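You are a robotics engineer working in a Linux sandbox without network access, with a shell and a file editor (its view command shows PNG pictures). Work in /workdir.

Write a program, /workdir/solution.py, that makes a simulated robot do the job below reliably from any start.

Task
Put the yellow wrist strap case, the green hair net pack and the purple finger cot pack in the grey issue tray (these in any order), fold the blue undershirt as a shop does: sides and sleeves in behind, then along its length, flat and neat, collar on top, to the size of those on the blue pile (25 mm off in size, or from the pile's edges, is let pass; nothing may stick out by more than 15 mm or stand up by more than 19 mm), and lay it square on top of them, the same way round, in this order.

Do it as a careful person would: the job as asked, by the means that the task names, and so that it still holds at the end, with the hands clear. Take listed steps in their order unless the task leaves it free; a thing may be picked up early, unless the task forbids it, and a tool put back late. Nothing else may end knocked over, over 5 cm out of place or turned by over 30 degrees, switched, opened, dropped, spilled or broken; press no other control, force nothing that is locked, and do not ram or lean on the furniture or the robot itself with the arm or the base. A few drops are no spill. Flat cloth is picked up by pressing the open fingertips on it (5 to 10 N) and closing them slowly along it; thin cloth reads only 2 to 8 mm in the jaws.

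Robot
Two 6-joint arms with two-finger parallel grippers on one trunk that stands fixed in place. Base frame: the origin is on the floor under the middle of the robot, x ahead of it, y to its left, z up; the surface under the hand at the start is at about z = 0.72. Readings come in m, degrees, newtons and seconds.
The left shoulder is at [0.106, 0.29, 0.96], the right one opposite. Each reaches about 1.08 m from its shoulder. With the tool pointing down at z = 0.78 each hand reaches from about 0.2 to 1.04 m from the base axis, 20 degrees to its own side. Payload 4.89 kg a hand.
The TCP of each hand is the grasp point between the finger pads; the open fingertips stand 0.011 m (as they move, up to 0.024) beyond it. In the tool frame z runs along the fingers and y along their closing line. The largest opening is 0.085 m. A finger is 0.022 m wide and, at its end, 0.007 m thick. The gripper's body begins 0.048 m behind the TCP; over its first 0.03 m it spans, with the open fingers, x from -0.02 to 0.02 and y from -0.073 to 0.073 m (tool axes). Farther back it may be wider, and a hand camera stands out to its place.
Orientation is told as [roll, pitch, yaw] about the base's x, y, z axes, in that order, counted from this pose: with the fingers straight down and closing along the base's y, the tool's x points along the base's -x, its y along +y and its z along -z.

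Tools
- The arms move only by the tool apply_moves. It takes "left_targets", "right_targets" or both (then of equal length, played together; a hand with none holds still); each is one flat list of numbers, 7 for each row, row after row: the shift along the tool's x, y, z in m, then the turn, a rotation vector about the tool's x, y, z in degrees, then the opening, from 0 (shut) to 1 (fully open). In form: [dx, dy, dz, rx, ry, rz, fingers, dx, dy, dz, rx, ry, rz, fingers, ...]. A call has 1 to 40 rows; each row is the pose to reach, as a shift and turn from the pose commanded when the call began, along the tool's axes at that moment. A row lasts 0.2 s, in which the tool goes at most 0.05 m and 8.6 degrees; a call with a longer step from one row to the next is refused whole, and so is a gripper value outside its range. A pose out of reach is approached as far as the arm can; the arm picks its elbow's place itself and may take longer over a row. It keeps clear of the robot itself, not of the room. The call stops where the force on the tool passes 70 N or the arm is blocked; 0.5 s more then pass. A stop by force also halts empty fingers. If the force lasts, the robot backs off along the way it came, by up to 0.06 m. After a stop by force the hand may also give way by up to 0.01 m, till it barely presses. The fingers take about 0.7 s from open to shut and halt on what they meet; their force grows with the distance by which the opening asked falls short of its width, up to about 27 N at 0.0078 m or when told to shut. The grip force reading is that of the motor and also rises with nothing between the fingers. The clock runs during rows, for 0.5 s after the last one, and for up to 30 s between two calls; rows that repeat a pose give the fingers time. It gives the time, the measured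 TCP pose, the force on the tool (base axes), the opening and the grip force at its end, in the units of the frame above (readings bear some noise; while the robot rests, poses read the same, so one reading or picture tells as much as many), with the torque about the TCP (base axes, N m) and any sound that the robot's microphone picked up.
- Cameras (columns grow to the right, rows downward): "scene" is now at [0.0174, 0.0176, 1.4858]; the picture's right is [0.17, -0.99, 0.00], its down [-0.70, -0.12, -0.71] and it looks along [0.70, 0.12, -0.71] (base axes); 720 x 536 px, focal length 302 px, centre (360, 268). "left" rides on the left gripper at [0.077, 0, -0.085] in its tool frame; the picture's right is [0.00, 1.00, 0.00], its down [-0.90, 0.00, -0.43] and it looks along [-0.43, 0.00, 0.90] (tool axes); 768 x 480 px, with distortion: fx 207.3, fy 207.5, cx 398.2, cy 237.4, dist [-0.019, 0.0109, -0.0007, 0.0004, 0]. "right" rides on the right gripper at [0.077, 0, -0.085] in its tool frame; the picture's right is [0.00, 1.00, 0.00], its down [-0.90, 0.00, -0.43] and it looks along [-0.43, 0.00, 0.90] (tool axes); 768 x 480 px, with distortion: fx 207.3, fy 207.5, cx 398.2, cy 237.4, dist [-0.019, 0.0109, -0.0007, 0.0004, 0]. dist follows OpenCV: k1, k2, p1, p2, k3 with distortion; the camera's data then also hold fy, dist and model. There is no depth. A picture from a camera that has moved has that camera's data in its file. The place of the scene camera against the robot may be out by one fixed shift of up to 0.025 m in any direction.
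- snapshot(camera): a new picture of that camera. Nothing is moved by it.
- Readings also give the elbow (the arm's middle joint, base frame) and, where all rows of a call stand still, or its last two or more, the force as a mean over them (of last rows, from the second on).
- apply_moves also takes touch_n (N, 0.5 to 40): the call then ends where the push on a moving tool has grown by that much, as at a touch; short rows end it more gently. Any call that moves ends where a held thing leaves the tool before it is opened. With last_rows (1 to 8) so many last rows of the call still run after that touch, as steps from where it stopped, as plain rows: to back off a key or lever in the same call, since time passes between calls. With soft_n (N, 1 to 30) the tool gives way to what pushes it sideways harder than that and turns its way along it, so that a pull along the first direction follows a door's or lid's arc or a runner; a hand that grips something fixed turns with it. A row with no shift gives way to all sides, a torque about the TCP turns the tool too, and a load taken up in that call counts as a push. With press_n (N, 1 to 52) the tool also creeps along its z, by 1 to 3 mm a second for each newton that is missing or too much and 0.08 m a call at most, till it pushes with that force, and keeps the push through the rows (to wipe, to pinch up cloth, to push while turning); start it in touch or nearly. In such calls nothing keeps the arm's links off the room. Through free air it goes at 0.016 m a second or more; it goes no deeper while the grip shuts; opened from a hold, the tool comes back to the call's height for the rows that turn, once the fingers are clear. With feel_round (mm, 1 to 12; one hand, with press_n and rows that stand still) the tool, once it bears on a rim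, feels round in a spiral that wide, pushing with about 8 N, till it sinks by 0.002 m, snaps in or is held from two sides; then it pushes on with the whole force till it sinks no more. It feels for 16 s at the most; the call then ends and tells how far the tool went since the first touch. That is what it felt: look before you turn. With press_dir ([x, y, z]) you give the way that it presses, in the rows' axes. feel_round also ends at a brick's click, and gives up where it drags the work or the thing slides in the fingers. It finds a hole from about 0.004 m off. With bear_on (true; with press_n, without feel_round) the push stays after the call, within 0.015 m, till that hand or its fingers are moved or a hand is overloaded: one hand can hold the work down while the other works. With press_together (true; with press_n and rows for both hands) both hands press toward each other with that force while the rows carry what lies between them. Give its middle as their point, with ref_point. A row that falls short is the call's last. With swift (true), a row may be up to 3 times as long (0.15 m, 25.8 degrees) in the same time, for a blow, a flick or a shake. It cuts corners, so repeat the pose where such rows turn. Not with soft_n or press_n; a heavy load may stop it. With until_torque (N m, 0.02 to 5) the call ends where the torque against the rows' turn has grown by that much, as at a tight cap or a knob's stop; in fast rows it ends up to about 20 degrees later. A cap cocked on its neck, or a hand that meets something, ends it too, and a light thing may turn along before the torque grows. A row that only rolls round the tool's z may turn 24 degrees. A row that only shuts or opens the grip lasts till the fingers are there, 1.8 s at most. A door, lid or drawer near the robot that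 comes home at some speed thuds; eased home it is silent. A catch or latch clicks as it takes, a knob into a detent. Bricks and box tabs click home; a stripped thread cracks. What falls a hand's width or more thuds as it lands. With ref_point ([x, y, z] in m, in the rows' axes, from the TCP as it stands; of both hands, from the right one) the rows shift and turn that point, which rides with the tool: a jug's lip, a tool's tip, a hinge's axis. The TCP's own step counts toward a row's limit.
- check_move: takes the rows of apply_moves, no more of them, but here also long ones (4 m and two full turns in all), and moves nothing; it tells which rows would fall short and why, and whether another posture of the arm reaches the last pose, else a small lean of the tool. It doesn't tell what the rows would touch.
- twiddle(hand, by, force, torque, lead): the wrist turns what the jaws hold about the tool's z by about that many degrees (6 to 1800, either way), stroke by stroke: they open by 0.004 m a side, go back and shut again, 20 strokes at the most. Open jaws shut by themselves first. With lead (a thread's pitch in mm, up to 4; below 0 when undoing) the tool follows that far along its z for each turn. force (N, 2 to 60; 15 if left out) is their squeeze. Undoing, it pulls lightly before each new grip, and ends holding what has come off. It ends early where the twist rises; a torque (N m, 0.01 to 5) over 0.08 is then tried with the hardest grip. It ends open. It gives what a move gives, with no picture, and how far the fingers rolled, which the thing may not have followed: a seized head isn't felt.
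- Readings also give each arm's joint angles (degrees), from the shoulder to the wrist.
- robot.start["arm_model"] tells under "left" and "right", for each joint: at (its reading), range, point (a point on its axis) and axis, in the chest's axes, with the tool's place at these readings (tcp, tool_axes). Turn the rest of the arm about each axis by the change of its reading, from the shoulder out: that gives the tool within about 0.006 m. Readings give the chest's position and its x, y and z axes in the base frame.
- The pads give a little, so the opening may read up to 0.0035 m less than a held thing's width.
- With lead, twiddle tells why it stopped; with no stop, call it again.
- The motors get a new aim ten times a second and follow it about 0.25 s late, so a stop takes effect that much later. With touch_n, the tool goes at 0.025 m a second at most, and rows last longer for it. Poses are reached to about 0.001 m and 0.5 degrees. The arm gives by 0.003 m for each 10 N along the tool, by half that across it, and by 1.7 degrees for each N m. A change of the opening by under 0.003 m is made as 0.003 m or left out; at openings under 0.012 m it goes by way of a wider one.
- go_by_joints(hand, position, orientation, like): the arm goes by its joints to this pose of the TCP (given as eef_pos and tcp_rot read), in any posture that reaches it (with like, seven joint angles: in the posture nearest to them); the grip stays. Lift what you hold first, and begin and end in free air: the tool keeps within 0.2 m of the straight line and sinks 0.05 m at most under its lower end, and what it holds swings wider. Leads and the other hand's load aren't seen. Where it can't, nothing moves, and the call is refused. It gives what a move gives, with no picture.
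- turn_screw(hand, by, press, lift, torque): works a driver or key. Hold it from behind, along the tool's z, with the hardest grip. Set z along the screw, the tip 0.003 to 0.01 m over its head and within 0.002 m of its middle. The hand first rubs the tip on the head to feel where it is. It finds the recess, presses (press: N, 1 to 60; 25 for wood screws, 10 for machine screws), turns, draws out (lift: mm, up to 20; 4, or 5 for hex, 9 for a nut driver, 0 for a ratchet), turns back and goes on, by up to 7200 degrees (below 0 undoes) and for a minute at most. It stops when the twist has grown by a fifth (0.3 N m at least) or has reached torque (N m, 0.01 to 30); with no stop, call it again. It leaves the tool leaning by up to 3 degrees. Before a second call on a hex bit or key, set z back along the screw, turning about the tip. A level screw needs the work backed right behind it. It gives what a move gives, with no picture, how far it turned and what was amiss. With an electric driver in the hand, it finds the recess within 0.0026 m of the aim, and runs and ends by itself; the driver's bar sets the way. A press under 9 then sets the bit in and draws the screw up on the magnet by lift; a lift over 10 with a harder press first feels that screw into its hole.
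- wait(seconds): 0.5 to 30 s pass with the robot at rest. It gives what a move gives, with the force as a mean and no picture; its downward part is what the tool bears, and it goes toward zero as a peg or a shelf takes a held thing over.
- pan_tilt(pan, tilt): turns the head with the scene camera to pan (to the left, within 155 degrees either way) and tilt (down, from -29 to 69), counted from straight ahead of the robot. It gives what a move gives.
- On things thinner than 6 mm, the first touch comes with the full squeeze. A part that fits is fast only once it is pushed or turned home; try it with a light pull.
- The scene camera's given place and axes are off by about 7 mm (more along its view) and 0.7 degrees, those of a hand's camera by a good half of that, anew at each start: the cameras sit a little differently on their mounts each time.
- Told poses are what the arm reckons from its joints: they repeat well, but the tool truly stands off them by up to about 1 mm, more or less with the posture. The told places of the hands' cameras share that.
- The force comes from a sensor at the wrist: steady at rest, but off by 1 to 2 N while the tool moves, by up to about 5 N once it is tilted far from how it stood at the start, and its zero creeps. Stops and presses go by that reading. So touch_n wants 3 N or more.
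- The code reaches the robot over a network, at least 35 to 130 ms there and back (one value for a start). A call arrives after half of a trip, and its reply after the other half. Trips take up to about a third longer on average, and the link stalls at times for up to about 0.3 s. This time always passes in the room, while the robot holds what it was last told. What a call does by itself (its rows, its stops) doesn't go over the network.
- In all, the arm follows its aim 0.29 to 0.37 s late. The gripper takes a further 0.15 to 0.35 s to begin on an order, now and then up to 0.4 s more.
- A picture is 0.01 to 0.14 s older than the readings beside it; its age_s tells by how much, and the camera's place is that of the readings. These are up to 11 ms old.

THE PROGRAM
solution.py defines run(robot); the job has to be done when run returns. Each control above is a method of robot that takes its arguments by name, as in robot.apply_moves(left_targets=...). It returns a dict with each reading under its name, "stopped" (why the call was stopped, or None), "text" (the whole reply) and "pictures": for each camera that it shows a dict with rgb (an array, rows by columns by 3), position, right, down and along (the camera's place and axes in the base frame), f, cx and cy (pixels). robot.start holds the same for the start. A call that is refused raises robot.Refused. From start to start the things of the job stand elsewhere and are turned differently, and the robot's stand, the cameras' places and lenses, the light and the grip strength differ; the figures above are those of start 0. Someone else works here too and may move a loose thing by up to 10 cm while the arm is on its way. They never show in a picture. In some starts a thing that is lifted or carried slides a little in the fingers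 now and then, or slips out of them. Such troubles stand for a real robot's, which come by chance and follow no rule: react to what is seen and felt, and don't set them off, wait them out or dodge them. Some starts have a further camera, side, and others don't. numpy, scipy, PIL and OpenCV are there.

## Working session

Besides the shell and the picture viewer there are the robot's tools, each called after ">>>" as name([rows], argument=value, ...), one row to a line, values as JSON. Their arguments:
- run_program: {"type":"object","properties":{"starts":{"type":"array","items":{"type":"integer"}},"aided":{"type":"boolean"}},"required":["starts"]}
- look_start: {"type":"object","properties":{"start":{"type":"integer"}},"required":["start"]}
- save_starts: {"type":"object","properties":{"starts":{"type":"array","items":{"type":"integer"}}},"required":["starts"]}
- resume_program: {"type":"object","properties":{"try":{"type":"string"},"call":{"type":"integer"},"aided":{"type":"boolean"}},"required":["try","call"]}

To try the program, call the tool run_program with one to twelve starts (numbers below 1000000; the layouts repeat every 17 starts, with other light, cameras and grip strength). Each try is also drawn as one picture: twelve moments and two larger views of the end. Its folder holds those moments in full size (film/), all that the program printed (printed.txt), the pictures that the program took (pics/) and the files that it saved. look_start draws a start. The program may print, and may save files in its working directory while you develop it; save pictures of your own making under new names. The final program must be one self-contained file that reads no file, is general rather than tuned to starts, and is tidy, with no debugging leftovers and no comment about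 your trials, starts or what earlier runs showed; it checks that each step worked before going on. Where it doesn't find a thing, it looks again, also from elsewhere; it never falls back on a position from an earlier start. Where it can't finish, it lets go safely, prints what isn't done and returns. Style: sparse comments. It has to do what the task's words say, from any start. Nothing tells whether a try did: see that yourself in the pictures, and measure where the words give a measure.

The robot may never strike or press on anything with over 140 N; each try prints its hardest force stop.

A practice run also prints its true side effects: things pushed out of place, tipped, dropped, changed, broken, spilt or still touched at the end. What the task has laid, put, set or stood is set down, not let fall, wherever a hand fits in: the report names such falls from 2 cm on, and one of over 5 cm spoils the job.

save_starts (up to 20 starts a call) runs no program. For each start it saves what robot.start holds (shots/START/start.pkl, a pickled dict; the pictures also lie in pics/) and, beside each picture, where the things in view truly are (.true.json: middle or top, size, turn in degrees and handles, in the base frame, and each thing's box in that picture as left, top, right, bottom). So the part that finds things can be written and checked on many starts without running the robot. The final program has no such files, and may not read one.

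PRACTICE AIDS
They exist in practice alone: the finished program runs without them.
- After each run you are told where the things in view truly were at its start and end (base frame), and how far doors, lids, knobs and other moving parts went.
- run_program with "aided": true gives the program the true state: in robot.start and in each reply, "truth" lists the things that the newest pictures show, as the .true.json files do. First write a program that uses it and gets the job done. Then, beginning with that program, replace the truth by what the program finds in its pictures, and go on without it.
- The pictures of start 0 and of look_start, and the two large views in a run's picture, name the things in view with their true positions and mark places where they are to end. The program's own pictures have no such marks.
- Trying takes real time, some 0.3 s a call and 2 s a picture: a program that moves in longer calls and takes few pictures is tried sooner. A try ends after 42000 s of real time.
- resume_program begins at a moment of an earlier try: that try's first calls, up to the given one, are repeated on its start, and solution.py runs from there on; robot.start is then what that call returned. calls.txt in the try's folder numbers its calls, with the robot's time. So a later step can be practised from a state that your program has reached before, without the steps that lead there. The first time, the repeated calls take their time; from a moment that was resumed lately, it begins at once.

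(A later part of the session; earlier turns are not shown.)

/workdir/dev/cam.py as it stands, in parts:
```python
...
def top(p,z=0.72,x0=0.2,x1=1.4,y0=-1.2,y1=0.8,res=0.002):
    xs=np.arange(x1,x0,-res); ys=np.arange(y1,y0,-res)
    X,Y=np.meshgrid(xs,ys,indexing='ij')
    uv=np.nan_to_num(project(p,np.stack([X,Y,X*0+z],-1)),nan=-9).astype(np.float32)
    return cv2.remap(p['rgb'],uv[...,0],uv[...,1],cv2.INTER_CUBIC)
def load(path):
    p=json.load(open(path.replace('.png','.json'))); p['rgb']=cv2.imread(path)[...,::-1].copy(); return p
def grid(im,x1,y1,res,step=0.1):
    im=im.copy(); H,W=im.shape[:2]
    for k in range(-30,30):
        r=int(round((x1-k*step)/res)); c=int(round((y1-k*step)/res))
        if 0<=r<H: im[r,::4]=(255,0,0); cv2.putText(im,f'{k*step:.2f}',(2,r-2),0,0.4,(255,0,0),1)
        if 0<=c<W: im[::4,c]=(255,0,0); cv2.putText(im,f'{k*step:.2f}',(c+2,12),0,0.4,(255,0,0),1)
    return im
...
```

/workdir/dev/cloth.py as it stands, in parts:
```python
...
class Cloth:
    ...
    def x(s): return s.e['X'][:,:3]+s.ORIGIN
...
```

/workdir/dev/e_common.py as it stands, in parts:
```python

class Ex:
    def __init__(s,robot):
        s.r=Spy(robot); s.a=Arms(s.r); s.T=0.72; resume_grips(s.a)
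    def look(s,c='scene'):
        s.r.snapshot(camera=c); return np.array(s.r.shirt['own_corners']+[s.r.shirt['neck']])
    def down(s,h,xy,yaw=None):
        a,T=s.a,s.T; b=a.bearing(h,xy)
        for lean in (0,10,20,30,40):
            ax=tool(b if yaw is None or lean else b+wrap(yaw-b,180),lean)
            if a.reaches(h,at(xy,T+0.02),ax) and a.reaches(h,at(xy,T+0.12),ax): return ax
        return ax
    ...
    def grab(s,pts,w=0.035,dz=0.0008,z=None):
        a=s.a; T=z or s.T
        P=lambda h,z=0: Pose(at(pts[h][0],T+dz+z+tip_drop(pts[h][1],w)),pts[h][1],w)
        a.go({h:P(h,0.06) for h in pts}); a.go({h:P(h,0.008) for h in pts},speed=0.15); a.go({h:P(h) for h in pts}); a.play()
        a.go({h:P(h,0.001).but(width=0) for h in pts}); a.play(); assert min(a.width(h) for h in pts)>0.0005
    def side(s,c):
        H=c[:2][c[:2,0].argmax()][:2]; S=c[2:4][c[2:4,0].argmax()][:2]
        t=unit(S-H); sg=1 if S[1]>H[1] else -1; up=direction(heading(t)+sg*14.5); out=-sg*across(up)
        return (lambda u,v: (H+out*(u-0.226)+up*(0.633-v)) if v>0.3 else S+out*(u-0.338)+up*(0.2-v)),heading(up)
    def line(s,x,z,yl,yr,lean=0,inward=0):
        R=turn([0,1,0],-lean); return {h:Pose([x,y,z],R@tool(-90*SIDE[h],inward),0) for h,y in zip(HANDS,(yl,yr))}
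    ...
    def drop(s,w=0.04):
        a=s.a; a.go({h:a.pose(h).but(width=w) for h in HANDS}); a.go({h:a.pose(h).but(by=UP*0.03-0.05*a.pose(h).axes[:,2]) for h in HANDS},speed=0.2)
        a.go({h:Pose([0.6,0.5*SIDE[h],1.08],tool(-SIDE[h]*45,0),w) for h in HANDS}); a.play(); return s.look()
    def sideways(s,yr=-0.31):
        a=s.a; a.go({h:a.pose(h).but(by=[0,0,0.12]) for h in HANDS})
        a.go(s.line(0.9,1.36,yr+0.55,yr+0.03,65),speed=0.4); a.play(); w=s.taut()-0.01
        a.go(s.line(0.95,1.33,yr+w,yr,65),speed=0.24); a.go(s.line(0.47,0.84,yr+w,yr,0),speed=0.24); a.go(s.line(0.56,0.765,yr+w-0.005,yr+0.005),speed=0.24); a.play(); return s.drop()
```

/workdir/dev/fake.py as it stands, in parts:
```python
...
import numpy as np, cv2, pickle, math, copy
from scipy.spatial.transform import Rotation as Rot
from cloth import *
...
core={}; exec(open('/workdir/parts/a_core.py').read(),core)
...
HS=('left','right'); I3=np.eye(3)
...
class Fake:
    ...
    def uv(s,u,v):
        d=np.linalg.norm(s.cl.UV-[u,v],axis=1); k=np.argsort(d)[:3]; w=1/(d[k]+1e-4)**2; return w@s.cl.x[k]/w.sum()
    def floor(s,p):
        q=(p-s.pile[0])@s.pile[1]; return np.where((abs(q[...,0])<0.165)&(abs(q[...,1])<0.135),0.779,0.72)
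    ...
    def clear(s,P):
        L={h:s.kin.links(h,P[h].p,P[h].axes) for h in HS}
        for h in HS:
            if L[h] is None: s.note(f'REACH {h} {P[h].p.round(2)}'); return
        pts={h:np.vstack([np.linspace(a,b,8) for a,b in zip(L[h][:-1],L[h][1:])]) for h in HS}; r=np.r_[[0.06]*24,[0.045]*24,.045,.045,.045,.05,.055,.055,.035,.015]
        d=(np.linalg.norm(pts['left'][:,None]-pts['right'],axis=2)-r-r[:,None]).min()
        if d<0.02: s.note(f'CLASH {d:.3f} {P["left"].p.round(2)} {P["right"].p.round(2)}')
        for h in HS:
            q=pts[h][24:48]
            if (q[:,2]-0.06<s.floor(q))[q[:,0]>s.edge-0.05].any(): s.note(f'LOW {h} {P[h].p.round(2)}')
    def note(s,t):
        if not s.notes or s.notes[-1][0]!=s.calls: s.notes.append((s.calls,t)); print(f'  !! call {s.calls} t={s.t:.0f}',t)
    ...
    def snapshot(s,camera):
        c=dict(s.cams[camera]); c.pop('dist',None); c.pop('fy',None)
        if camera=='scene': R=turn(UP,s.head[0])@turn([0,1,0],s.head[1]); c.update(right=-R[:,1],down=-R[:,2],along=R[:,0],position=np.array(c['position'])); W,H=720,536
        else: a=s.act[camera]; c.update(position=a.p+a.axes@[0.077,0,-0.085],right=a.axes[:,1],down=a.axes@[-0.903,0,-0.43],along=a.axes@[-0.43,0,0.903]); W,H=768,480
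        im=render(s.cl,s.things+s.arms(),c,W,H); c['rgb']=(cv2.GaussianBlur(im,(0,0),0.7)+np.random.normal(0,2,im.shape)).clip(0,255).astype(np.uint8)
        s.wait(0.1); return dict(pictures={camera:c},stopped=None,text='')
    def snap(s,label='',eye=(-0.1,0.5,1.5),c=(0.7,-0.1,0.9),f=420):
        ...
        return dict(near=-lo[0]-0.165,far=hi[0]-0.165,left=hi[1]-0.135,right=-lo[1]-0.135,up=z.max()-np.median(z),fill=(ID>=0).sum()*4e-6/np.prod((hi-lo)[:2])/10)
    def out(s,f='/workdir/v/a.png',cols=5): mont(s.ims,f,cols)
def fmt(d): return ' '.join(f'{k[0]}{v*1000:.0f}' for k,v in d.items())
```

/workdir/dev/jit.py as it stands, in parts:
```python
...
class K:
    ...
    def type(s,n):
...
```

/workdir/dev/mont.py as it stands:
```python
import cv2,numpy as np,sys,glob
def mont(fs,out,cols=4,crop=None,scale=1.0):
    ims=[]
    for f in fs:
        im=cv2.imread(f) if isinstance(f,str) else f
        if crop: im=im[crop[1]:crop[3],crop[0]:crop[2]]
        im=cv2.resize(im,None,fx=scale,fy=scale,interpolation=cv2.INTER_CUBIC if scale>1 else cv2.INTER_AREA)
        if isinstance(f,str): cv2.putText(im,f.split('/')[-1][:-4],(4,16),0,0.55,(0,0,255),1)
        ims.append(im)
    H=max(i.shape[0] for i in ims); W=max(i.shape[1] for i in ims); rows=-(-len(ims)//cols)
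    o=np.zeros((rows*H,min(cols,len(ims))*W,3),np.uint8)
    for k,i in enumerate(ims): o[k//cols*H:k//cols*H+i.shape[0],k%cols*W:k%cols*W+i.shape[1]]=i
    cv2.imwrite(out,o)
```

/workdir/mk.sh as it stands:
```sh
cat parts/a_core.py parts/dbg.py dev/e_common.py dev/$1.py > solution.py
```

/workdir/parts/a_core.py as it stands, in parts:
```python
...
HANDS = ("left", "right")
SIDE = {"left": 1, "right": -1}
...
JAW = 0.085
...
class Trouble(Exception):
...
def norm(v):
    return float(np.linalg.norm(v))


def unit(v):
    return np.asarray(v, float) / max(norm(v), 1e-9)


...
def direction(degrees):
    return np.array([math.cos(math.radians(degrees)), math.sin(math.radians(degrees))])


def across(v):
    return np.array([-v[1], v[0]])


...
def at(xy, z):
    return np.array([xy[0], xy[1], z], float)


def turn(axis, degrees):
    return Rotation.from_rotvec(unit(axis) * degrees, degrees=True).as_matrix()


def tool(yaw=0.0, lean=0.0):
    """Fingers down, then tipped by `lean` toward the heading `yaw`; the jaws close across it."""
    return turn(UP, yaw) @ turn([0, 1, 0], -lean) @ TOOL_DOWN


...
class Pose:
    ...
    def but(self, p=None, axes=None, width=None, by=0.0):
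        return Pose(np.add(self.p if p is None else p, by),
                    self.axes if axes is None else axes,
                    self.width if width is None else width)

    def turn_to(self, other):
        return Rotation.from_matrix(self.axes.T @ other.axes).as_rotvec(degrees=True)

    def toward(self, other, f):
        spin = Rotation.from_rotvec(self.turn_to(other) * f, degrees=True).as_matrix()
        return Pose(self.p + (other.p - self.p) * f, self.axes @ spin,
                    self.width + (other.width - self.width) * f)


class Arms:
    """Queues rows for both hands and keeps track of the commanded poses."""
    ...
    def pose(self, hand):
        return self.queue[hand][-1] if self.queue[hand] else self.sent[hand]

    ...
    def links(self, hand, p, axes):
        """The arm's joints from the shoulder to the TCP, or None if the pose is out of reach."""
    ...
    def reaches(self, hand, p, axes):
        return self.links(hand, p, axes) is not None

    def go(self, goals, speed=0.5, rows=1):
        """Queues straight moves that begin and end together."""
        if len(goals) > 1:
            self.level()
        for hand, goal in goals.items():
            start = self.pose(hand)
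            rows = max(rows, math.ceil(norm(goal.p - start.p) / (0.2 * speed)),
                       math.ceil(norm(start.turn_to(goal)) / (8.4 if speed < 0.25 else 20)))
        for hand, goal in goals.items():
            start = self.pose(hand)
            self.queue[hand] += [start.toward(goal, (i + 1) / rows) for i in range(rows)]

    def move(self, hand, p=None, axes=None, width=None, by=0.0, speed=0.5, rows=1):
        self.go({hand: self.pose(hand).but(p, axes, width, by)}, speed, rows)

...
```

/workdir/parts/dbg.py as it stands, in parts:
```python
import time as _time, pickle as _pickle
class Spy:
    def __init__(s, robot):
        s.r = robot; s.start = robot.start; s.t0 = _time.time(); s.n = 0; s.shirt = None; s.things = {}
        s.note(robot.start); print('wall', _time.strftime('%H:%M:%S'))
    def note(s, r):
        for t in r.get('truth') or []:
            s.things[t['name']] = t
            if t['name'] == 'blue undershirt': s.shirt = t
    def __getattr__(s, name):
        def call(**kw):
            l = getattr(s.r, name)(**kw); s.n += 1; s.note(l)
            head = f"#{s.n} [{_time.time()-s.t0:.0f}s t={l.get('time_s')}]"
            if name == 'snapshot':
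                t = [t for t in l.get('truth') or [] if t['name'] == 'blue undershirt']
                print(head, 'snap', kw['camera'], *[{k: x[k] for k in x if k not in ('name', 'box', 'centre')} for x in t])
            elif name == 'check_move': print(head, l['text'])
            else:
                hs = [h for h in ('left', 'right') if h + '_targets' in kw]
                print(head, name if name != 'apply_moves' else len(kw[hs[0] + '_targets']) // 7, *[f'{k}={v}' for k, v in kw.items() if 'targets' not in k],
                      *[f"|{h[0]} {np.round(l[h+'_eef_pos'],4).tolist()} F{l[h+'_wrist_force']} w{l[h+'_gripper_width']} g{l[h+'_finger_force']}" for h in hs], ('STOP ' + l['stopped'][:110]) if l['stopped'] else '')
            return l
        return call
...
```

```bash
cd /workdir && cat > dev/sh.py <<'EOF'
import sys,glob,re
from mont import mont
from cam import *
d=sorted(glob.glob(f'/workdir/runs/{sys.argv[1]}*'))[-1]; txt=open(d+'/printed.txt').read()
print(re.sub(r"'corners': .*?\]\], 'top","'top",re.sub(r"STOP stopped in (.{60}).*",r"STOP \1",txt)).replace(' swift=True','').replace(', ',',').replace("'",''))
n=len(re.findall('snap scene',txt)); ims=[]; box=eval(sys.argv[2]) if len(sys.argv)>2 else (0.38,1.12,-0.7,0.5,0.0016)
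for f in sorted(glob.glob(d+'/pics/*scene.png'))[-n:]:
    p=load(f); im=grid(top(p,float(sys.argv[4]) if len(sys.argv)>4 else 0.725,*box),box[1],box[3],box[4],0.2)[...,::-1].copy(); cv2.putText(im,f[-13:-10],(40,34),0,0.6,(0,255,255),1); ims.append(im)
mont(ims,'/workdir/v/a.png',int(sys.argv[3]) if len(sys.argv)>3 else 2); print(open(d+'/calls.txt').read().split('\n')[-2])
EOF
cd dev; python sh.py 008
```

```text
wall 09:51:28
#1 [49s t=76.4] 13 |l [0.5702,0.0792,0.8605] F[0.7,-0.3,-0.5] w0.0032 g20.1 |r [0.6006,-0.347,1.0511] F[-0.5,-0.1,-0.7] w0.0405 g0.0 
#2 [50s t=None] snap scene {top_z: 0.846,own_corners: [[0.938,-0.209,0.722],[0.835,0.211,0.722],[0.517,0.082,0.736],[0.504,-0.309,0.752]],lies_open: 0.6,neck: [0.616,-0.022,0.729]}
#3 [67s t=78.6] 10 |r [0.7789,0.0995,0.8525] F[-0.4,-0.3,-0.1] w0.0364 g0.0 
#4 [80s t=80.1] 2 |r [0.7796,0.1001,0.8512] F[0.4,0.0,-0.4] w0.0172 g0.1 
#5 [115s t=83.8] 11 |l [0.8982,0.2403,1.3619] F[0.7,-0.6,-1.8] w0.0028 g19.9 |r [0.9007,-0.2801,1.3597] F[1.4,0.1,0.7] w0.0 g18.9 
#6 [143s t=87.4] 2 touch_n=3 |l [0.8987,0.2892,1.3618] F[0.8,-0.7,-1.8] w0.0028 g19.9 |r [0.9004,-0.3305,1.3598] F[0.7,-0.3,1.0] w0.0 g19.3 
span 0.6200000000000001
#7 [189s t=92.1] 20 |l [0.5598,0.2956,0.766] F[-0.2,-1.1,0.9] w0.0024 g19.9 |r [0.5606,-0.3056,0.7645] F[-0.5,0.0,0.0] w0.0 g19.2 
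#8 [213s t=95.0] 7 |l [0.6002,0.5004,1.0816] F[-0.4,-0.1,0.0] w0.0405 g0.0 |r [0.6009,-0.5012,1.0796] F[-0.2,0.1,-0.5] w0.04 g0.0 
#9 [214s t=None] snap scene {top_z: 0.828,own_corners: [[0.793,0.208,0.722],[0.978,0.328,0.741],[0.655,0.27,0.736],[0.904,0.346,0.733]],lies_open: 0.24,neck: [0.594,0.25,0.722]}
#10 [215s t=97.8] 13 |l [0.728,0.2946,0.8878] F[0.3,0.0,-0.5] w0.0377 g0.1 |r [0.8417,0.0407,0.8976] F[-0.8,-0.1,-0.6] w0.0368 g0.0 
#11 [216s t=99.3] 4 |l [0.7423,0.2725,0.8523] F[0.0,-0.1,-0.5] w0.0265 g0.1 |r [0.8426,0.0422,0.8958] F[-0.7,-0.1,-0.2] w0.026 g0.1 
#12 [217s t=100.8] 8 |l [0.7424,0.2725,0.9124] F[-0.1,-0.6,-1.1] w0.0 g21.6 |r [0.8415,0.0418,0.9073] F[-0.8,-0.1,-0.7] w0.0 g20.8 
#13 [219s t=103.5] 2 touch_n=3 |l [0.7223,0.3181,0.913] F[0.4,0.3,-0.4] w0.0 g20.8 |r [0.861,-0.0037,0.9059] F[-0.7,0.5,-0.2] w0.0 g21.2 
span 0.3511360388315464
#14 [224s t=110.3] 30 |l [0.5606,0.0256,0.7642] F[0.2,0.1,0.0] w0.0 g21.1 |r [0.5595,-0.3044,0.7641] F[-0.2,0.0,-0.3] w0.0 g21.3 
#15 [226s t=113.6] 9 |l [0.5983,0.4997,1.0802] F[0.3,0.0,-1.1] w0.04 g0.0 |r [0.6,-0.4999,1.0797] F[-0.3,-0.3,-0.2] w0.04 g0.0 
#16 [227s t=None] snap scene {top_z: 0.828,own_corners: [[0.793,0.208,0.722],[0.978,0.328,0.741],[0.655,0.27,0.736],[0.904,0.346,0.733]],lies_open: 0.24,neck: [0.594,0.25,0.722]}

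44 113.7 s snapshot
```

View /workdir/v/a.png

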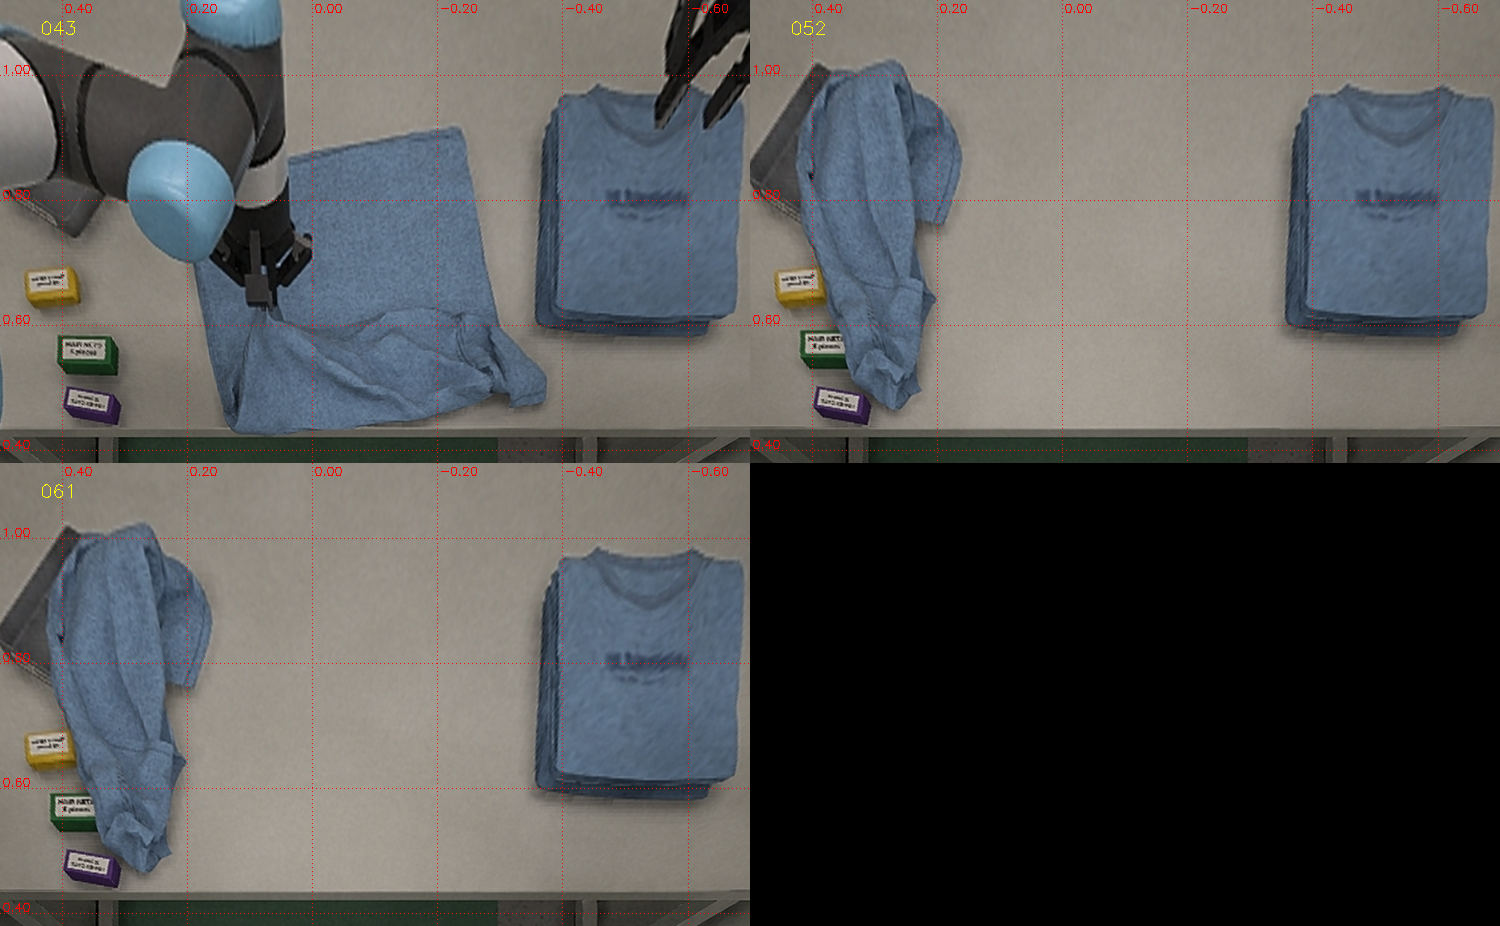

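```bash
cd /workdir && cat > dev/e6.py <<'EOF'

def run(robot):
    a=Arms(robot); rng=np.random.default_rng(0); out=[]; t0=_time.time()
    def rel(h,q): s=a.sent[h]; return [float(x) for x in (*(s.axes.T@(q.p-s.p)),*s.turn_to(q),q.width/JAW)]
    def rnd(h,c):
        while True:
            p=c+rng.normal(0,1,3)*[0.1,0.05,0.03]; p[2]=max(p[2],0.8); d=rng.uniform(-100,100)-SIDE[h]*30
            ax=turn(at(across(direction(d)),0),-rng.uniform(0,50))@tool(rng.uniform(-80,80)-SIDE[h]*40)
            if a.reaches(h,p,ax): return Pose(p,ax,0.0)
    while _time.time()-t0<200 and len(out)<250:
        c=np.array([rng.uniform(0.5,0.75),rng.uniform(-0.25,0.25),0.82]); E={h:rnd(h,c) for h in HANDS}; S={h:E[h].but(by=[0,SIDE[h]*0.2,0]) for h in HANDS}
        if not all(a.reaches(h,S[h].p,S[h].axes) for h in HANDS): continue
        P={h:[S[h].toward(E[h],k/20) for k in range(21)] for h in HANDS}
        try: r=robot.check_move(**{h+'_targets':sum((rel(h,q) for q in P[h]),[]) for h in HANDS})
        except robot.Refused as x: print(x); continue
        out.append(({h:[(q.p,q.axes) for q in P[h]] for h in HANDS},r['text']))
    _pickle.dump(out,open('probe.pkl','wb')); print(len(out))
EOF
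sh mk.sh e6
```

```text
(no output)
```

>>> run_program(starts=[4], aided=true)

```text
start 4: the program ran to its end; ended at 24 s after 250 calls; force stops 0; side effects: none; picture: runs/009_start4/film.png
truly, at the start (base frame, m): yellow wrist strap case middle [0.678, 0.432, 0.733], turned -84.0 degrees; tray top [0.888, 0.401, 0.724], turned -123.0 degrees; green hair net pack middle [0.568, 0.374, 0.735], turned -91.0 degrees; purple finger cot pack middle [0.488, 0.367, 0.735], turned 80.0 degrees; blue undershirt middle [0.69, -0.026, 0.759], its own corners (two of the hem, then the upper outer ends) [[0.561, 0.005, 0.722], [0.642, -0.012, 0.722], [0.684, -0.096, 0.721], [0.598, 0.086, 0.721]], the middle of its top edge [0.811, -0.023, 0.722], 14% lying open
truly, at the end (base frame, m): yellow wrist strap case middle [0.678, 0.432, 0.733], turned -84.0 degrees; tray top [0.888, 0.401, 0.724], turned -123.0 degrees; green hair net pack middle [0.568, 0.374, 0.735], turned -91.0 degrees; purple finger cot pack middle [0.488, 0.367, 0.735], turned 80.0 degrees; blue undershirt middle [0.69, -0.026, 0.759], its own corners (two of the hem, then the upper outer ends) [[0.561, 0.005, 0.722], [0.642, -0.012, 0.722], [0.684, -0.096, 0.721], [0.598, 0.086, 0.721]], the middle of its top edge [0.811, -0.023, 0.722], 14% lying open
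250
```

```bash
cd /workdir && python -c "
import pickle
o=pickle.load(open('runs/009_start4/probe.pkl','rb'))
for p,t in o[:6]: print(t[:700],'\n--')"
```

```text
every row is in reach 
--
every row is in reach 
--
left hand would fall short: row 16, 17, 18 (row 16: the arm would meet the other arm; short by 0.004 m and 0.0 degrees; another posture of the arm reaches the last pose)
right hand would fall short: row 17, 18 (row 17: the arm would meet the other arm; short by 0.01 m and 0.0 degrees; another posture of the arm reaches the last pose) 
--
every row is in reach 
--
every row is in reach 
--
every row is in reach 
--
```

```bash
cd /workdir/dev && cat > pr.py <<'EOF'
from fake import *; import re,collections
globals().update({k:v for k,v in core.items() if not k.startswith('__')})
st=pickle.load(open('../shots/4/start.pkl','rb')); a=Arms(type('R',(),{'start':st}))
o=pickle.load(open('../runs/009_start4/probe.pkl','rb'))
print(collections.Counter(x for _,t in o for x in re.findall(r'\(row \d+: ([^;]*)',t)))
def balls(h,p,ax):
    L=a.links(h,p,ax)
    if L is None: return None
    b,s,e0,e1,k0,k,w,_=L; ex=lambda a,b,d:a+unit(a-b)*d; P=lambda *v:p+ax@v
    segs=[(s,e0,.058),(ex(e0,e1,.03),e1,.06),(e1,k0,.042),(ex(k0,k,.025),k,.042),(ex(k,w,.025),w,.042),(P(0,0,-.267),P(0,0,-.1),.042),(P(0,-.045,-.075),P(0,.045,-.075),.024),(P(0,0,-.05),P(0,0,.01),.015),(P(.04,0,-.12),P(.08,0,-.095),.022)]
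    return np.vstack([np.linspace(a,b,12) for a,b,_ in segs]),np.repeat([r for *_,r in segs],12)
first=[];free=[]
for P,t in o:
    m=re.findall(r'\(row (\d+): ([^;]*)',t); k=min([int(r)-1 for r,w in m if 'other arm' in w],default=None); G=[]
    if any('other arm' not in w for r,w in m): continue
    for j in range(21):
        A,B=[balls(h,*P[h][j]) for h in HANDS]
        if A is None or B is None: G.append((9,0,0)); continue
        d=np.linalg.norm(A[0][:,None]-B[0],axis=2)-A[1][:,None]-B[1]; i=np.unravel_index(d.argmin(),d.shape); G.append((int(d.min()*1000),int(i[0]//12),int(i[1]//12)))
    if k is None: free.append(min(G))
    elif k>0: first.append(G[k]); free.append(min(G[:k]))
print(sorted(first)); print(sorted(free)[:40])
print(a.links('left',a.sent['left'].p,a.sent['left'].axes).round(3),st['left_elbow'])
EOF
python pr.py
```

```text
Counter({'the arm would meet the other arm': 107})
[(-68, 5, 5), (-59, 6, 5), (-58, 8, 5), (-55, 6, 5), (-53, 8, 5), (-45, 5, 6), (-42, 6, 5), (-42, 6, 6), (-35, 5, 6), (-33, 7, 6), (-31, 6, 5), (-27, 6, 6), (-24, 6, 5), (-23, 7, 6), (-20, 5, 6), (-18, 6, 7), (-16, 6, 6), (-13, 5, 5), (-12, 4, 4), (-12, 5, 4), (-12, 5, 4), (-12, 5, 4), (-12, 5, 8), (-11, 5, 4), (-11, 5, 5), (-11, 5, 6), (-10, 4, 5), (-10, 5, 3), (-10, 5, 4), (-9, 4, 5), (-9, 4, 5), (-9, 4, 5), (-9, 4, 5), (-9, 5, 4), (-9, 5, 5), (-9, 5, 5), (-9, 8, 6), (-8, 4, 5), (-8, 5, 4), (-8, 5, 5), (-7, 4, 5), (-7, 5, 4), (-7, 5, 5), (-6, 5, 4), (-6, 5, 4), (-5, 5, 4), (-4, 5, 5), (-2, 3, 5), (0, 5, 5), (3, 5, 2), (6, 5, 4), (9, 5, 4), (10, 6, 5), (16, 5, 0), (25, 4, 6)]
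[(-82, 4, 4), (-80, 4, 4), (-80, 5, 5), (-79, 4, 3), (-78, 3, 5), (-78, 5, 3), (-78, 5, 4), (-77, 3, 5), (-77, 4, 5), (-76, 5, 5), (-76, 5, 5), (-74, 5, 5), (-73, 5, 4), (-71, 4, 5), (-71, 5, 4), (-71, 5, 5), (-70, 5, 4), (-68, 5, 5), (-66, 5, 5), (-64, 5, 5), (-64, 5, 5), (-63, 5, 4), (-63, 5, 5), (-63, 6, 5), (-62, 4, 5), (-60, 5, 4), (-59, 6, 5), (-58, 4, 5), (-58, 5, 5), (-58, 6, 5), (-58, 6, 5), (-57, 6, 5), (-56, 4, 5), (-56, 5, 5), (-52, 6, 5), (-52, 6, 5), (-52, 6, 5), (-52, 8, 5), (-51, 5, 8), (-50, 5, 8)]
[[ 0.06   0.42   0.96 ]
 [ 0.12   0.3    0.96 ]
 [ 0.013  0.247  1.368]
 [-0.047  0.366  1.368]
 [ 0.299  0.54   1.309]
 [ 0.359  0.42   1.309]
 [ 0.449  0.465  1.309]
 [ 0.449  0.465  1.067]] [-0.0439, 0.3597, 1.368]
```

```bash
cd /workdir && python - <<'EOF'
s=open('parts/a_core.py').read()
s=s.replace('''    def go(self, goals''','''    def balls(self, hand, pose):
        """The arm as a chain of balls (x, y, z, radius), or None if the pose is out of reach."""
        links = self.links(hand, pose.p, pose.axes)
        if links is None:
            return None
        base, shoulder, upper, elbow, fore, knuckle, wrist, _ = links
        beyond = lambda a, b: a + 0.028 * unit(a - b)
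        on_tool = lambda *v: pose.p + pose.axes @ v
        half = 0.035 + pose.width / 5
        starts, ends, radii = map(np.array, zip(
            (base, beyond(shoulder, base), 0.06), (shoulder, upper, 0.058), (beyond(upper, elbow), elbow, 0.06),
            (elbow, fore, 0.042), (beyond(fore, knuckle), knuckle, 0.042), (beyond(knuckle, wrist), wrist, 0.042),
            (on_tool(0, 0, -0.27), on_tool(0, 0, -0.1), 0.042),
            (on_tool(0.04, 0, -0.12), on_tool(0.08, 0, -0.095), 0.022),
            (on_tool(0, -half, -0.075), on_tool(0, half, -0.075), 0.024),
            (on_tool(0, 0, -0.05), on_tool(0, 0, 0.01), 0.015)))
        points = np.linspace(starts, ends, 10, axis=1).reshape(-1, 3)
        return np.c_[points, np.repeat(radii, 10)]

    def gap(self, poses):
        """Free space between the two arms; negative also if a pose is out of reach."""
        a, b = (self.balls(h, poses[h]) for h in HANDS)
        if a is None or b is None:
            return -1.0
        return float((cdist(a[:, :3], b[:, :3]) - a[:, 3:] - b[:, 3]).min())

    def go(self, goals''').replace('from scipy.spatial.transform','from scipy.spatial.distance import cdist\nfrom scipy.spatial.transform')
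open('parts/a_core.py','w').write(s)
s=open('dev/e_common.py').read()
s=s.replace('class Ex:','''class Safe(Arms):
    def play(s,**o):
        for k in range(max(map(len,s.queue.values()))):
            P={h:(s.queue[h][k:k+1] or [s.pose(h)])[0] for h in HANDS}; g=s.gap(P)
            if g<0.015: print('GAP',k,g,[(P[h].p.round(2),s.reaches(h,P[h].p,P[h].axes)) for h in HANDS]); raise Trouble('gap')
        return Arms.play(s,**o)
class Ex:''').replace('s.a=Arms(','s.a=Safe(')
open('dev/e_common.py','w').write(s)
s=open('dev/fake.py').read()
i=s.index("        pts={h:np.vstack"); j=s.index("    def note")
s=s[:i]+'''        d=s.kin.gap(P)
        if d<0.02: s.note(f'CLASH {d:.3f} {P["left"].p.round(2)} {P["right"].p.round(2)}')
        for h in HS:
            q=s.kin.balls(h,P[h])[30:90]
            if (q[:,2]-q[:,3]-0.005<s.floor(q[:,:3])).any(): s.note(f'LOW {h} {P[h].p.round(2)}')
'''+s[j:]
s=s.replace("return dict(pictures={camera:c},stopped=None,text='')","return dict(pictures={camera:c},stopped=None,text='',truth=[dict(name='blue undershirt',own_corners=[s.uv(*p).round(3).tolist() for p in((.226,.633),(-.226,.633),(.33,.2),(-.33,.2))],neck=s.uv(0,.025).round(3).tolist(),top_z=round(float(s.cl.x[:,2].max()),3))])")
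open('dev/fake.py','w').write(s)
s=open('parts/dbg.py').read()
s=s.replace("print(head, 'snap'","_log(head, 'snap'").replace("print(head, name if","_log(head, name if").replace("class Spy:","def _log(*a): print(*a, file=open('log.txt', 'a'))\nclass Spy:")
open('parts/dbg.py','w').write(s)
s=open('dev/sh.py').read().replace('/printed.txt','/log.txt'); open('dev/sh.py','w').write(s)
EOF
cat > dev/e5.py <<'EOF'

def run(robot):
    e=Ex(robot); a=e.a; T=e.T; robot=e.r
    a.move('left',[0.56,0.25,0.83],tool(-60,20),speed=0.24); a.play(); c=e.look()
    H=c[:2][c[:2,1].argmax()][:2]+[-0.012,-0.006]
    e.grab({'right':(H,e.down('right',H))})
    a.go({'left':a.pose('left').but(by=[0.05,0.05,0.15]),'right':a.pose('right').but(by=[-0.05,-0.15,0.15])})
    c=e.sideways(); P,an=e.side(c)
    e.grab({'left':(P(0.2,0.078),tool(an-180)),'right':(P(0.215,0.623),tool(an))})
    c=e.sideways()
EOF
sh mk.sh e5
```

```text
(no output)
```

>>> resume_program(try="008_start4", call=30, aided=true)

```text
start 4: the program crashed; ended at 102 s after 11 calls; force stops 0; side effects: undershirt is still touched; picture: runs/010_start4/film.png
truly, at the start (base frame, m): yellow wrist strap case middle [0.678, 0.432, 0.733], turned -84.0 degrees; tray top [0.888, 0.401, 0.724], turned -123.0 degrees; green hair net pack middle [0.568, 0.374, 0.735], turned -91.0 degrees; purple finger cot pack middle [0.488, 0.367, 0.735], turned 80.0 degrees; blue undershirt middle [0.69, -0.026, 0.759], its own corners (two of the hem, then the upper outer ends) [[0.561, 0.005, 0.722], [0.642, -0.012, 0.722], [0.684, -0.096, 0.721], [0.598, 0.086, 0.721]], the middle of its top edge [0.811, -0.023, 0.722], 14% lying open
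truly, at the end (base frame, m): yellow wrist strap case middle [0.678, 0.432, 0.733], turned -84.0 degrees; tray top [0.888, 0.401, 0.724], turned -123.0 degrees; green hair net pack middle [0.568, 0.374, 0.735], turned -91.0 degrees; purple finger cot pack middle [0.488, 0.367, 0.735], turned 80.0 degrees; blue undershirt middle [0.632, 0.025, 0.729], its own corners (two of the hem, then the upper outer ends) [[0.847, -0.28, 0.721], [0.545, -0.319, 0.728], [0.45, 0.167, 0.716], [0.879, 0.206, 0.721]], the middle of its top edge [0.537, 0.224, 0.722], 62% lying open; grey issue tray middle [0.888, 0.401, 0.737], turned -123.0 degrees; folded blue undershirt middle [0.797, -0.486, 0.729], turned -93.0 degrees; folded blue undershirt middle [0.803, -0.488, 0.749], turned -91.0 degrees; folded blue undershirt middle [0.786, -0.487, 0.769], turned -92.0 degrees
wall 09:59:16
span 0.5534004788577617
Traceback (most recent call last):
  File "solution.py", line 328, in run
    e.grab({'left':(P(0.2,0.078),tool(an-180)),'right':(P(0.215,0.623),tool(an))})
    ~~~~~~^^^^^^^^^^^^^^^^^^^^^^^^^^^^^^^^^^^^^^^^^^^^^^^^^^^^^^^^^^^^^^^^^^^^^^^^
  File "solution.py", line 303, in grab
    a.go({h:P(h,0.001).but(width=0) for h in pts}); a.play(); assert min(a.width(h) for h in pts)>0.0005
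                                                                     ^^^^^^^^^^^^^^^^^^^^^^^^^^^^^^^^^^^
AssertionError
```

```bash
cd /workdir/dev; python sh.py 010
```

```text
#1 [23s t=78.9] 8 |l [0.56,0.2497,0.8305] F[0.3,-1.6,-1.2] w0.0028 g20.3 
#2 [25s t=None] snap scene {top_z: 0.819,own_corners: [[0.892,-0.218,0.722],[0.869,0.212,0.722],[0.546,0.166,0.742],[0.473,-0.155,0.752]],lies_open: 0.54,neck: [0.626,0.127,0.74]}
#3 [52s t=81.8] 10 |r [0.8567,0.2062,0.7486] F[-0.4,0.0,5.4] w0.0344 g0.0 
#4 [69s t=83.7] 1 |r [0.8568,0.2062,0.7499] F[1.4,-0.4,4.9] w0.002 g10.8 
#5 [107s t=87.6] 12 |l [0.8987,0.2394,1.3601] F[1.6,-1.5,-1.2] w0.0024 g19.6 |r [0.8979,-0.2775,1.3607] F[2.1,0.7,-0.2] w0.002 g10.8 
#6 [125s t=89.4] 2 touch_n=3 |l [0.8992,0.2569,1.3599] F[0.8,-2.9,-0.8] w0.0028 g19.5 |r [0.8985,-0.2965,1.3601] F[1.5,3.1,0.3] w0.002 g10.7 STOP row 2 (right hand): the force on the tool changed by as much
#7 [193s t=95.0] 20 |l [0.5609,0.2291,0.765] F[-0.5,-1.2,0.7] w0.0024 g19.6 |r [0.5614,-0.308,0.7645] F[-0.5,1.2,-0.5] w0.002 g10.5 
#8 [220s t=97.8] 7 |l [0.6005,0.5005,1.0795] F[0.4,-0.3,-0.5] w0.0405 g0.1 |r [0.6005,-0.5018,1.0801] F[-0.6,-0.3,-1.0] w0.04 g0.0 
#9 [221s t=None] snap scene {top_z: 0.767,own_corners: [[0.857,-0.281,0.722],[0.536,-0.32,0.728],[0.45,0.167,0.716],[0.879,0.206,0.721]],lies_open: 0.62,neck: [0.536,0.224,0.722]}
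#10 [227s t=100.2] 8 |l [0.7199,0.2973,0.7445] F[0.2,0.1,-0.1] w0.0364 g0.1 |r [0.8452,-0.2763,0.746] F[-0.9,-0.1,4.2] w0.0344 g0.4 
#11 [249s t=102.2] 1 |l [0.7196,0.2972,0.7456] F[0.2,-0.3,-1.2] w0.0 g20.7 |r [0.8458,-0.276,0.7471] F[-2.1,0.1,3.3] w0.0052 g3.5 

41 102.2 s apply_moves
```

View /workdir/v/a.png

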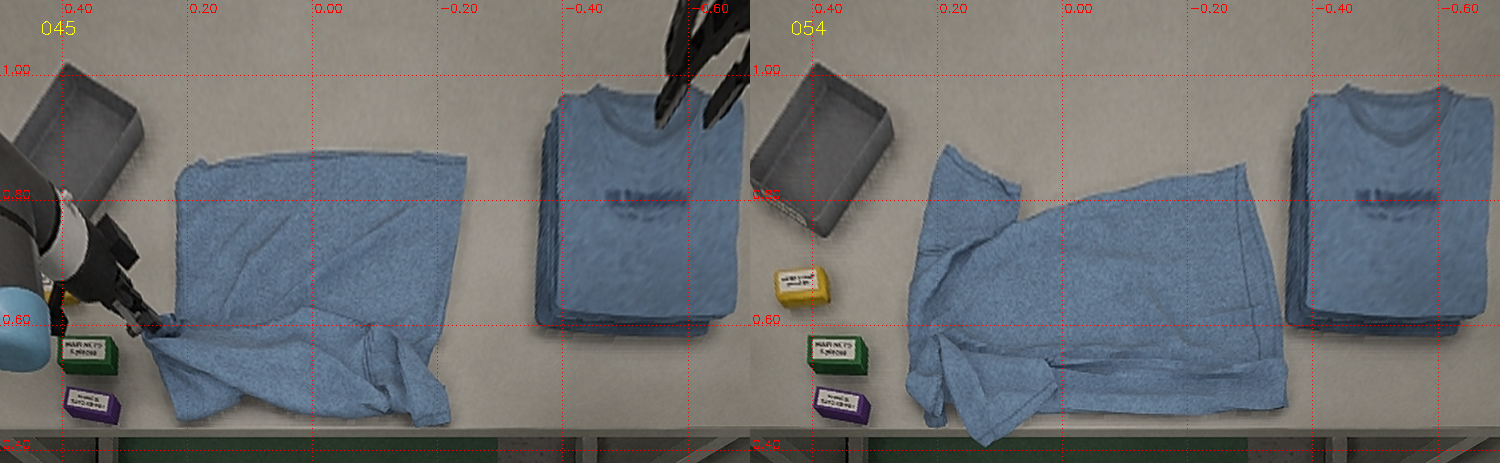

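```bash
cd /workdir && cat > dev/e5.py <<'EOF'

def run(robot):
    e=Ex(robot); a=e.a; T=e.T; robot=e.r
    e.grab({'left':(np.array([0.665,0.259]),tool(-90)),'right':(np.array([0.868,-0.265]),tool(70,10))})
    c=e.sideways()
EOF
sh mk.sh e5; sed -i "s/    p=load(f); im=/    p=load(f); p['position']=np.add(p['position'],[0.027,0.024,0] if d.endswith('start4') else 0); im=/" dev/sh.py
```

```text
(no output)
```

>>> resume_program(try="010_start4", call=39, aided=true)

```text
start 4: the program ran to its end; ended at 116 s after 7 calls; force stops 0; side effects: none; picture: runs/011_start4/film.png
truly, at the start (base frame, m): yellow wrist strap case middle [0.678, 0.432, 0.733], turned -84.0 degrees; tray top [0.888, 0.401, 0.724], turned -123.0 degrees; green hair net pack middle [0.568, 0.374, 0.735], turned -91.0 degrees; purple finger cot pack middle [0.488, 0.367, 0.735], turned 80.0 degrees; blue undershirt middle [0.69, -0.026, 0.759], its own corners (two of the hem, then the upper outer ends) [[0.561, 0.005, 0.722], [0.642, -0.012, 0.722], [0.684, -0.096, 0.721], [0.598, 0.086, 0.721]], the middle of its top edge [0.811, -0.023, 0.722], 14% lying open
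truly, at the end (base frame, m): yellow wrist strap case middle [0.678, 0.432, 0.733], turned -84.0 degrees; tray top [0.888, 0.401, 0.724], turned -123.0 degrees; green hair net pack middle [0.568, 0.374, 0.735], turned -91.0 degrees; purple finger cot pack middle [0.488, 0.367, 0.735], turned 80.0 degrees; blue undershirt middle [0.641, 0.052, 0.73], its own corners (two of the hem, then the upper outer ends) [[0.564, -0.317, 0.724], [0.776, -0.243, 0.722], [0.767, 0.161, 0.722], [0.633, 0.173, 0.728]], the middle of its top edge [0.584, 0.298, 0.735], 59% lying open; folded blue undershirt middle [0.786, -0.487, 0.769], turned -92.0 degrees; folded blue undershirt middle [0.803, -0.488, 0.749], turned -91.0 degrees; folded blue undershirt middle [0.797, -0.486, 0.729], turned -93.0 degrees
wall 10:10:07
span 0.6125010612235705
```

```bash
cd /workdir/dev; python sh.py 011 "(0.4,1.1,-0.45,0.45,0.001)"
```

```text
#1 [11s t=100.8] 8 |l [0.6649,0.2582,0.7469] F[0.2,0.1,4.5] w0.0328 g0.8 |r [0.8687,-0.2654,0.747] F[-0.5,-0.1,2.3] w0.034 g0.4 
#2 [25s t=102.3] 1 |l [0.6645,0.2583,0.7477] F[-0.4,0.5,4.8] w0.0024 g8.2 |r [0.8685,-0.2653,0.7481] F[-1.1,0.5,2.4] w0.0024 g25.3 
#3 [45s t=105.0] 9 |l [0.8994,0.2385,1.3603] F[0.6,-0.6,-0.9] w0.0024 g8.4 |r [0.9007,-0.2821,1.3603] F[1.1,0.0,-0.6] w0.0024 g25.4 
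#4 [62s t=107.8] 2 touch_n=3 |l [0.8997,0.285,1.3599] F[1.1,-2.0,-0.9] w0.0024 g8.2 |r [0.9008,-0.3275,1.3602] F[1.5,1.7,-0.6] w0.0024 g25.4 STOP row 2 (left hand): the force on the tool changed by as much 
#5 [92s t=112.7] 20 |l [0.5596,0.289,0.766] F[-0.1,-0.4,0.1] w0.0024 g8.4 |r [0.5599,-0.3033,0.7649] F[-0.5,1.2,-0.2] w0.0024 g25.9 
#6 [107s t=115.4] 7 |l [0.6002,0.5003,1.0807] F[0.0,-0.5,-0.5] w0.0405 g0.0 |r [0.5994,-0.4987,1.0798] F[-1.0,0.0,-0.5] w0.0405 g0.1 
#7 [108s t=None] snap scene {top_z: 0.779,own_corners: [[0.564,-0.317,0.724],[0.776,-0.243,0.722],[0.767,0.161,0.722],[0.633,0.173,0.728]],lies_open: 0.59,neck: [0.584,0.298,0.735]}

46 115.5 s snapshot
```

View /workdir/v/a.png

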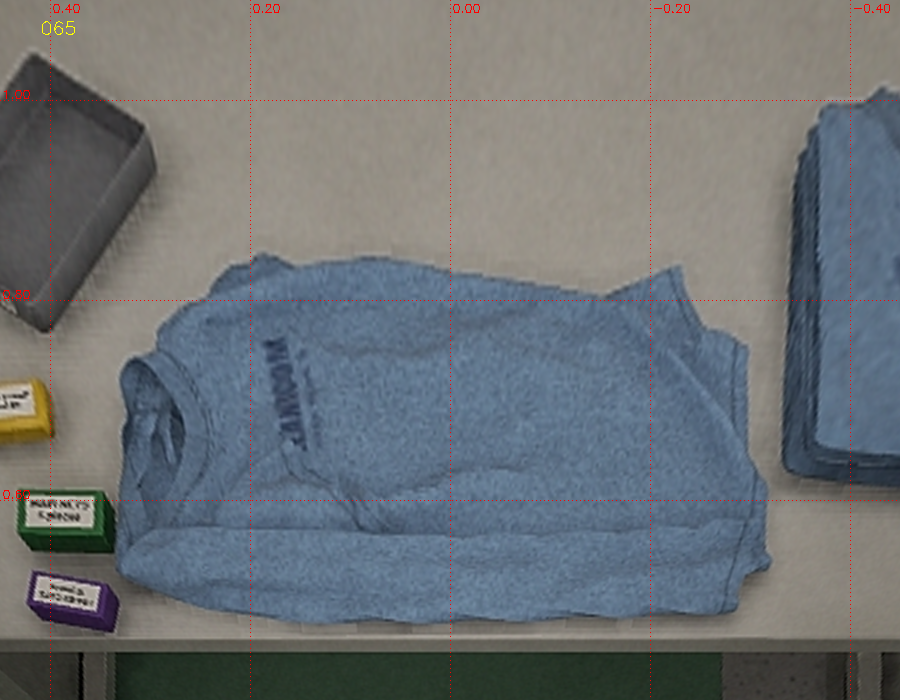

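```bash
cd /workdir/dev; cat > fm.py <<'EOF'
from mont import *
d=sorted(glob.glob(f'/workdir/runs/{sys.argv[1]}*'))[-1]; fs=sorted(glob.glob(d+'/film/*.png')); sel=eval(sys.argv[2]); mont([fs[i] for i in sel],'/workdir/v/a.png',min(len(sel),int(sys.argv[4]) if len(sys.argv)>4 else 4),crop=eval(sys.argv[3]) if len(sys.argv)>3 else None)
EOF
python fm.py 011 "[3,4,5,6,7,8]" "(90,0,490,340)" 3
```

```text
(no output)
```

View /workdir/v/a.png

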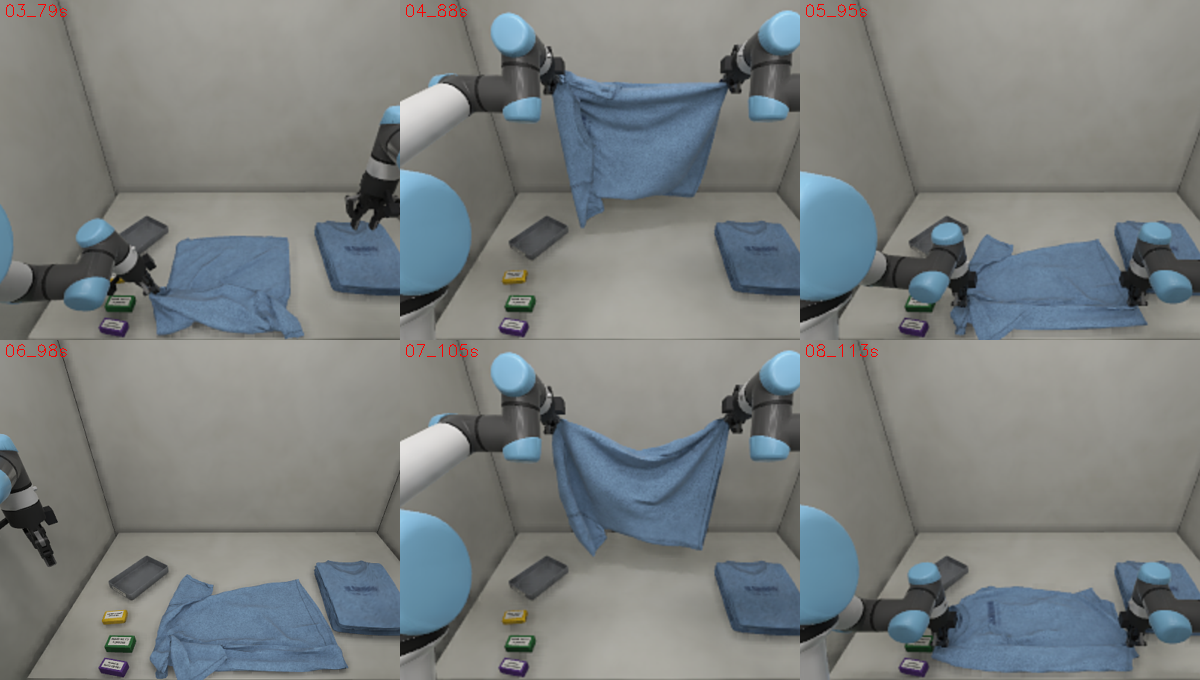

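```bash
cd /workdir && cat >> dev/e_common.py <<'EOF'
    def comb(s,w,yr=-0.29,E=0.46):
        a=s.a; T=s.T
        a.go(s.line(E+0.1,T+0.07,yr+w,yr),speed=0.24); a.go(s.line(E+0.46,T+0.17,yr+w,yr),speed=0.24); a.go(s.line(E+0.46,T+0.08,yr+w-0.02,yr+0.02),speed=0.24); a.play(); return s.drop()
EOF
cat > dev/e5.py <<'EOF'

def run(robot):
    e=Ex(robot); a=e.a; T=e.T; robot=e.r; w=0.606; yr=-0.29
    e.look()
    a.go(e.line(0.55,1.15,yr+w,yr,15),speed=0.5); a.go(e.line(0.38,0.95,yr+w,yr),speed=0.5); a.go(e.line(0.38,0.8,yr+w,yr),speed=0.3); a.play(); e.look()
    c=e.comb(w)
EOF
sh mk.sh e5
```

```text
(no output)
```

>>> resume_program(try="011_start4", call=43, aided=true)

```text
start 4: the program ran to its end; ended at 118 s after 6 calls; force stops 0; side effects: none; picture: runs/012_start4/film.png
truly, at the start (base frame, m): yellow wrist strap case middle [0.678, 0.432, 0.733], turned -84.0 degrees; tray top [0.888, 0.401, 0.724], turned -123.0 degrees; green hair net pack middle [0.568, 0.374, 0.735], turned -91.0 degrees; purple finger cot pack middle [0.488, 0.367, 0.735], turned 80.0 degrees; blue undershirt middle [0.69, -0.026, 0.759], its own corners (two of the hem, then the upper outer ends) [[0.561, 0.005, 0.722], [0.642, -0.012, 0.722], [0.684, -0.096, 0.721], [0.598, 0.086, 0.721]], the middle of its top edge [0.811, -0.023, 0.722], 14% lying open
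truly, at the end (base frame, m): yellow wrist strap case middle [0.678, 0.432, 0.733], turned -84.0 degrees; tray top [0.888, 0.401, 0.724], turned -123.0 degrees; green hair net pack middle [0.568, 0.374, 0.735], turned -91.0 degrees; purple finger cot pack middle [0.505, 0.375, 0.735], turned 100.0 degrees; blue undershirt middle [0.766, 0.072, 0.728], its own corners (two of the hem, then the upper outer ends) [[0.915, -0.296, 0.73], [0.571, -0.229, 0.724], [0.518, 0.232, 0.742], [0.82, 0.21, 0.729]], the middle of its top edge [0.836, 0.311, 0.722], 70% lying open; folded blue undershirt middle [0.786, -0.487, 0.769], turned -92.0 degrees; folded blue undershirt middle [0.803, -0.488, 0.749], turned -91.0 degrees; folded blue undershirt middle [0.797, -0.486, 0.729], turned -93.0 degrees
wall 10:15:30
```

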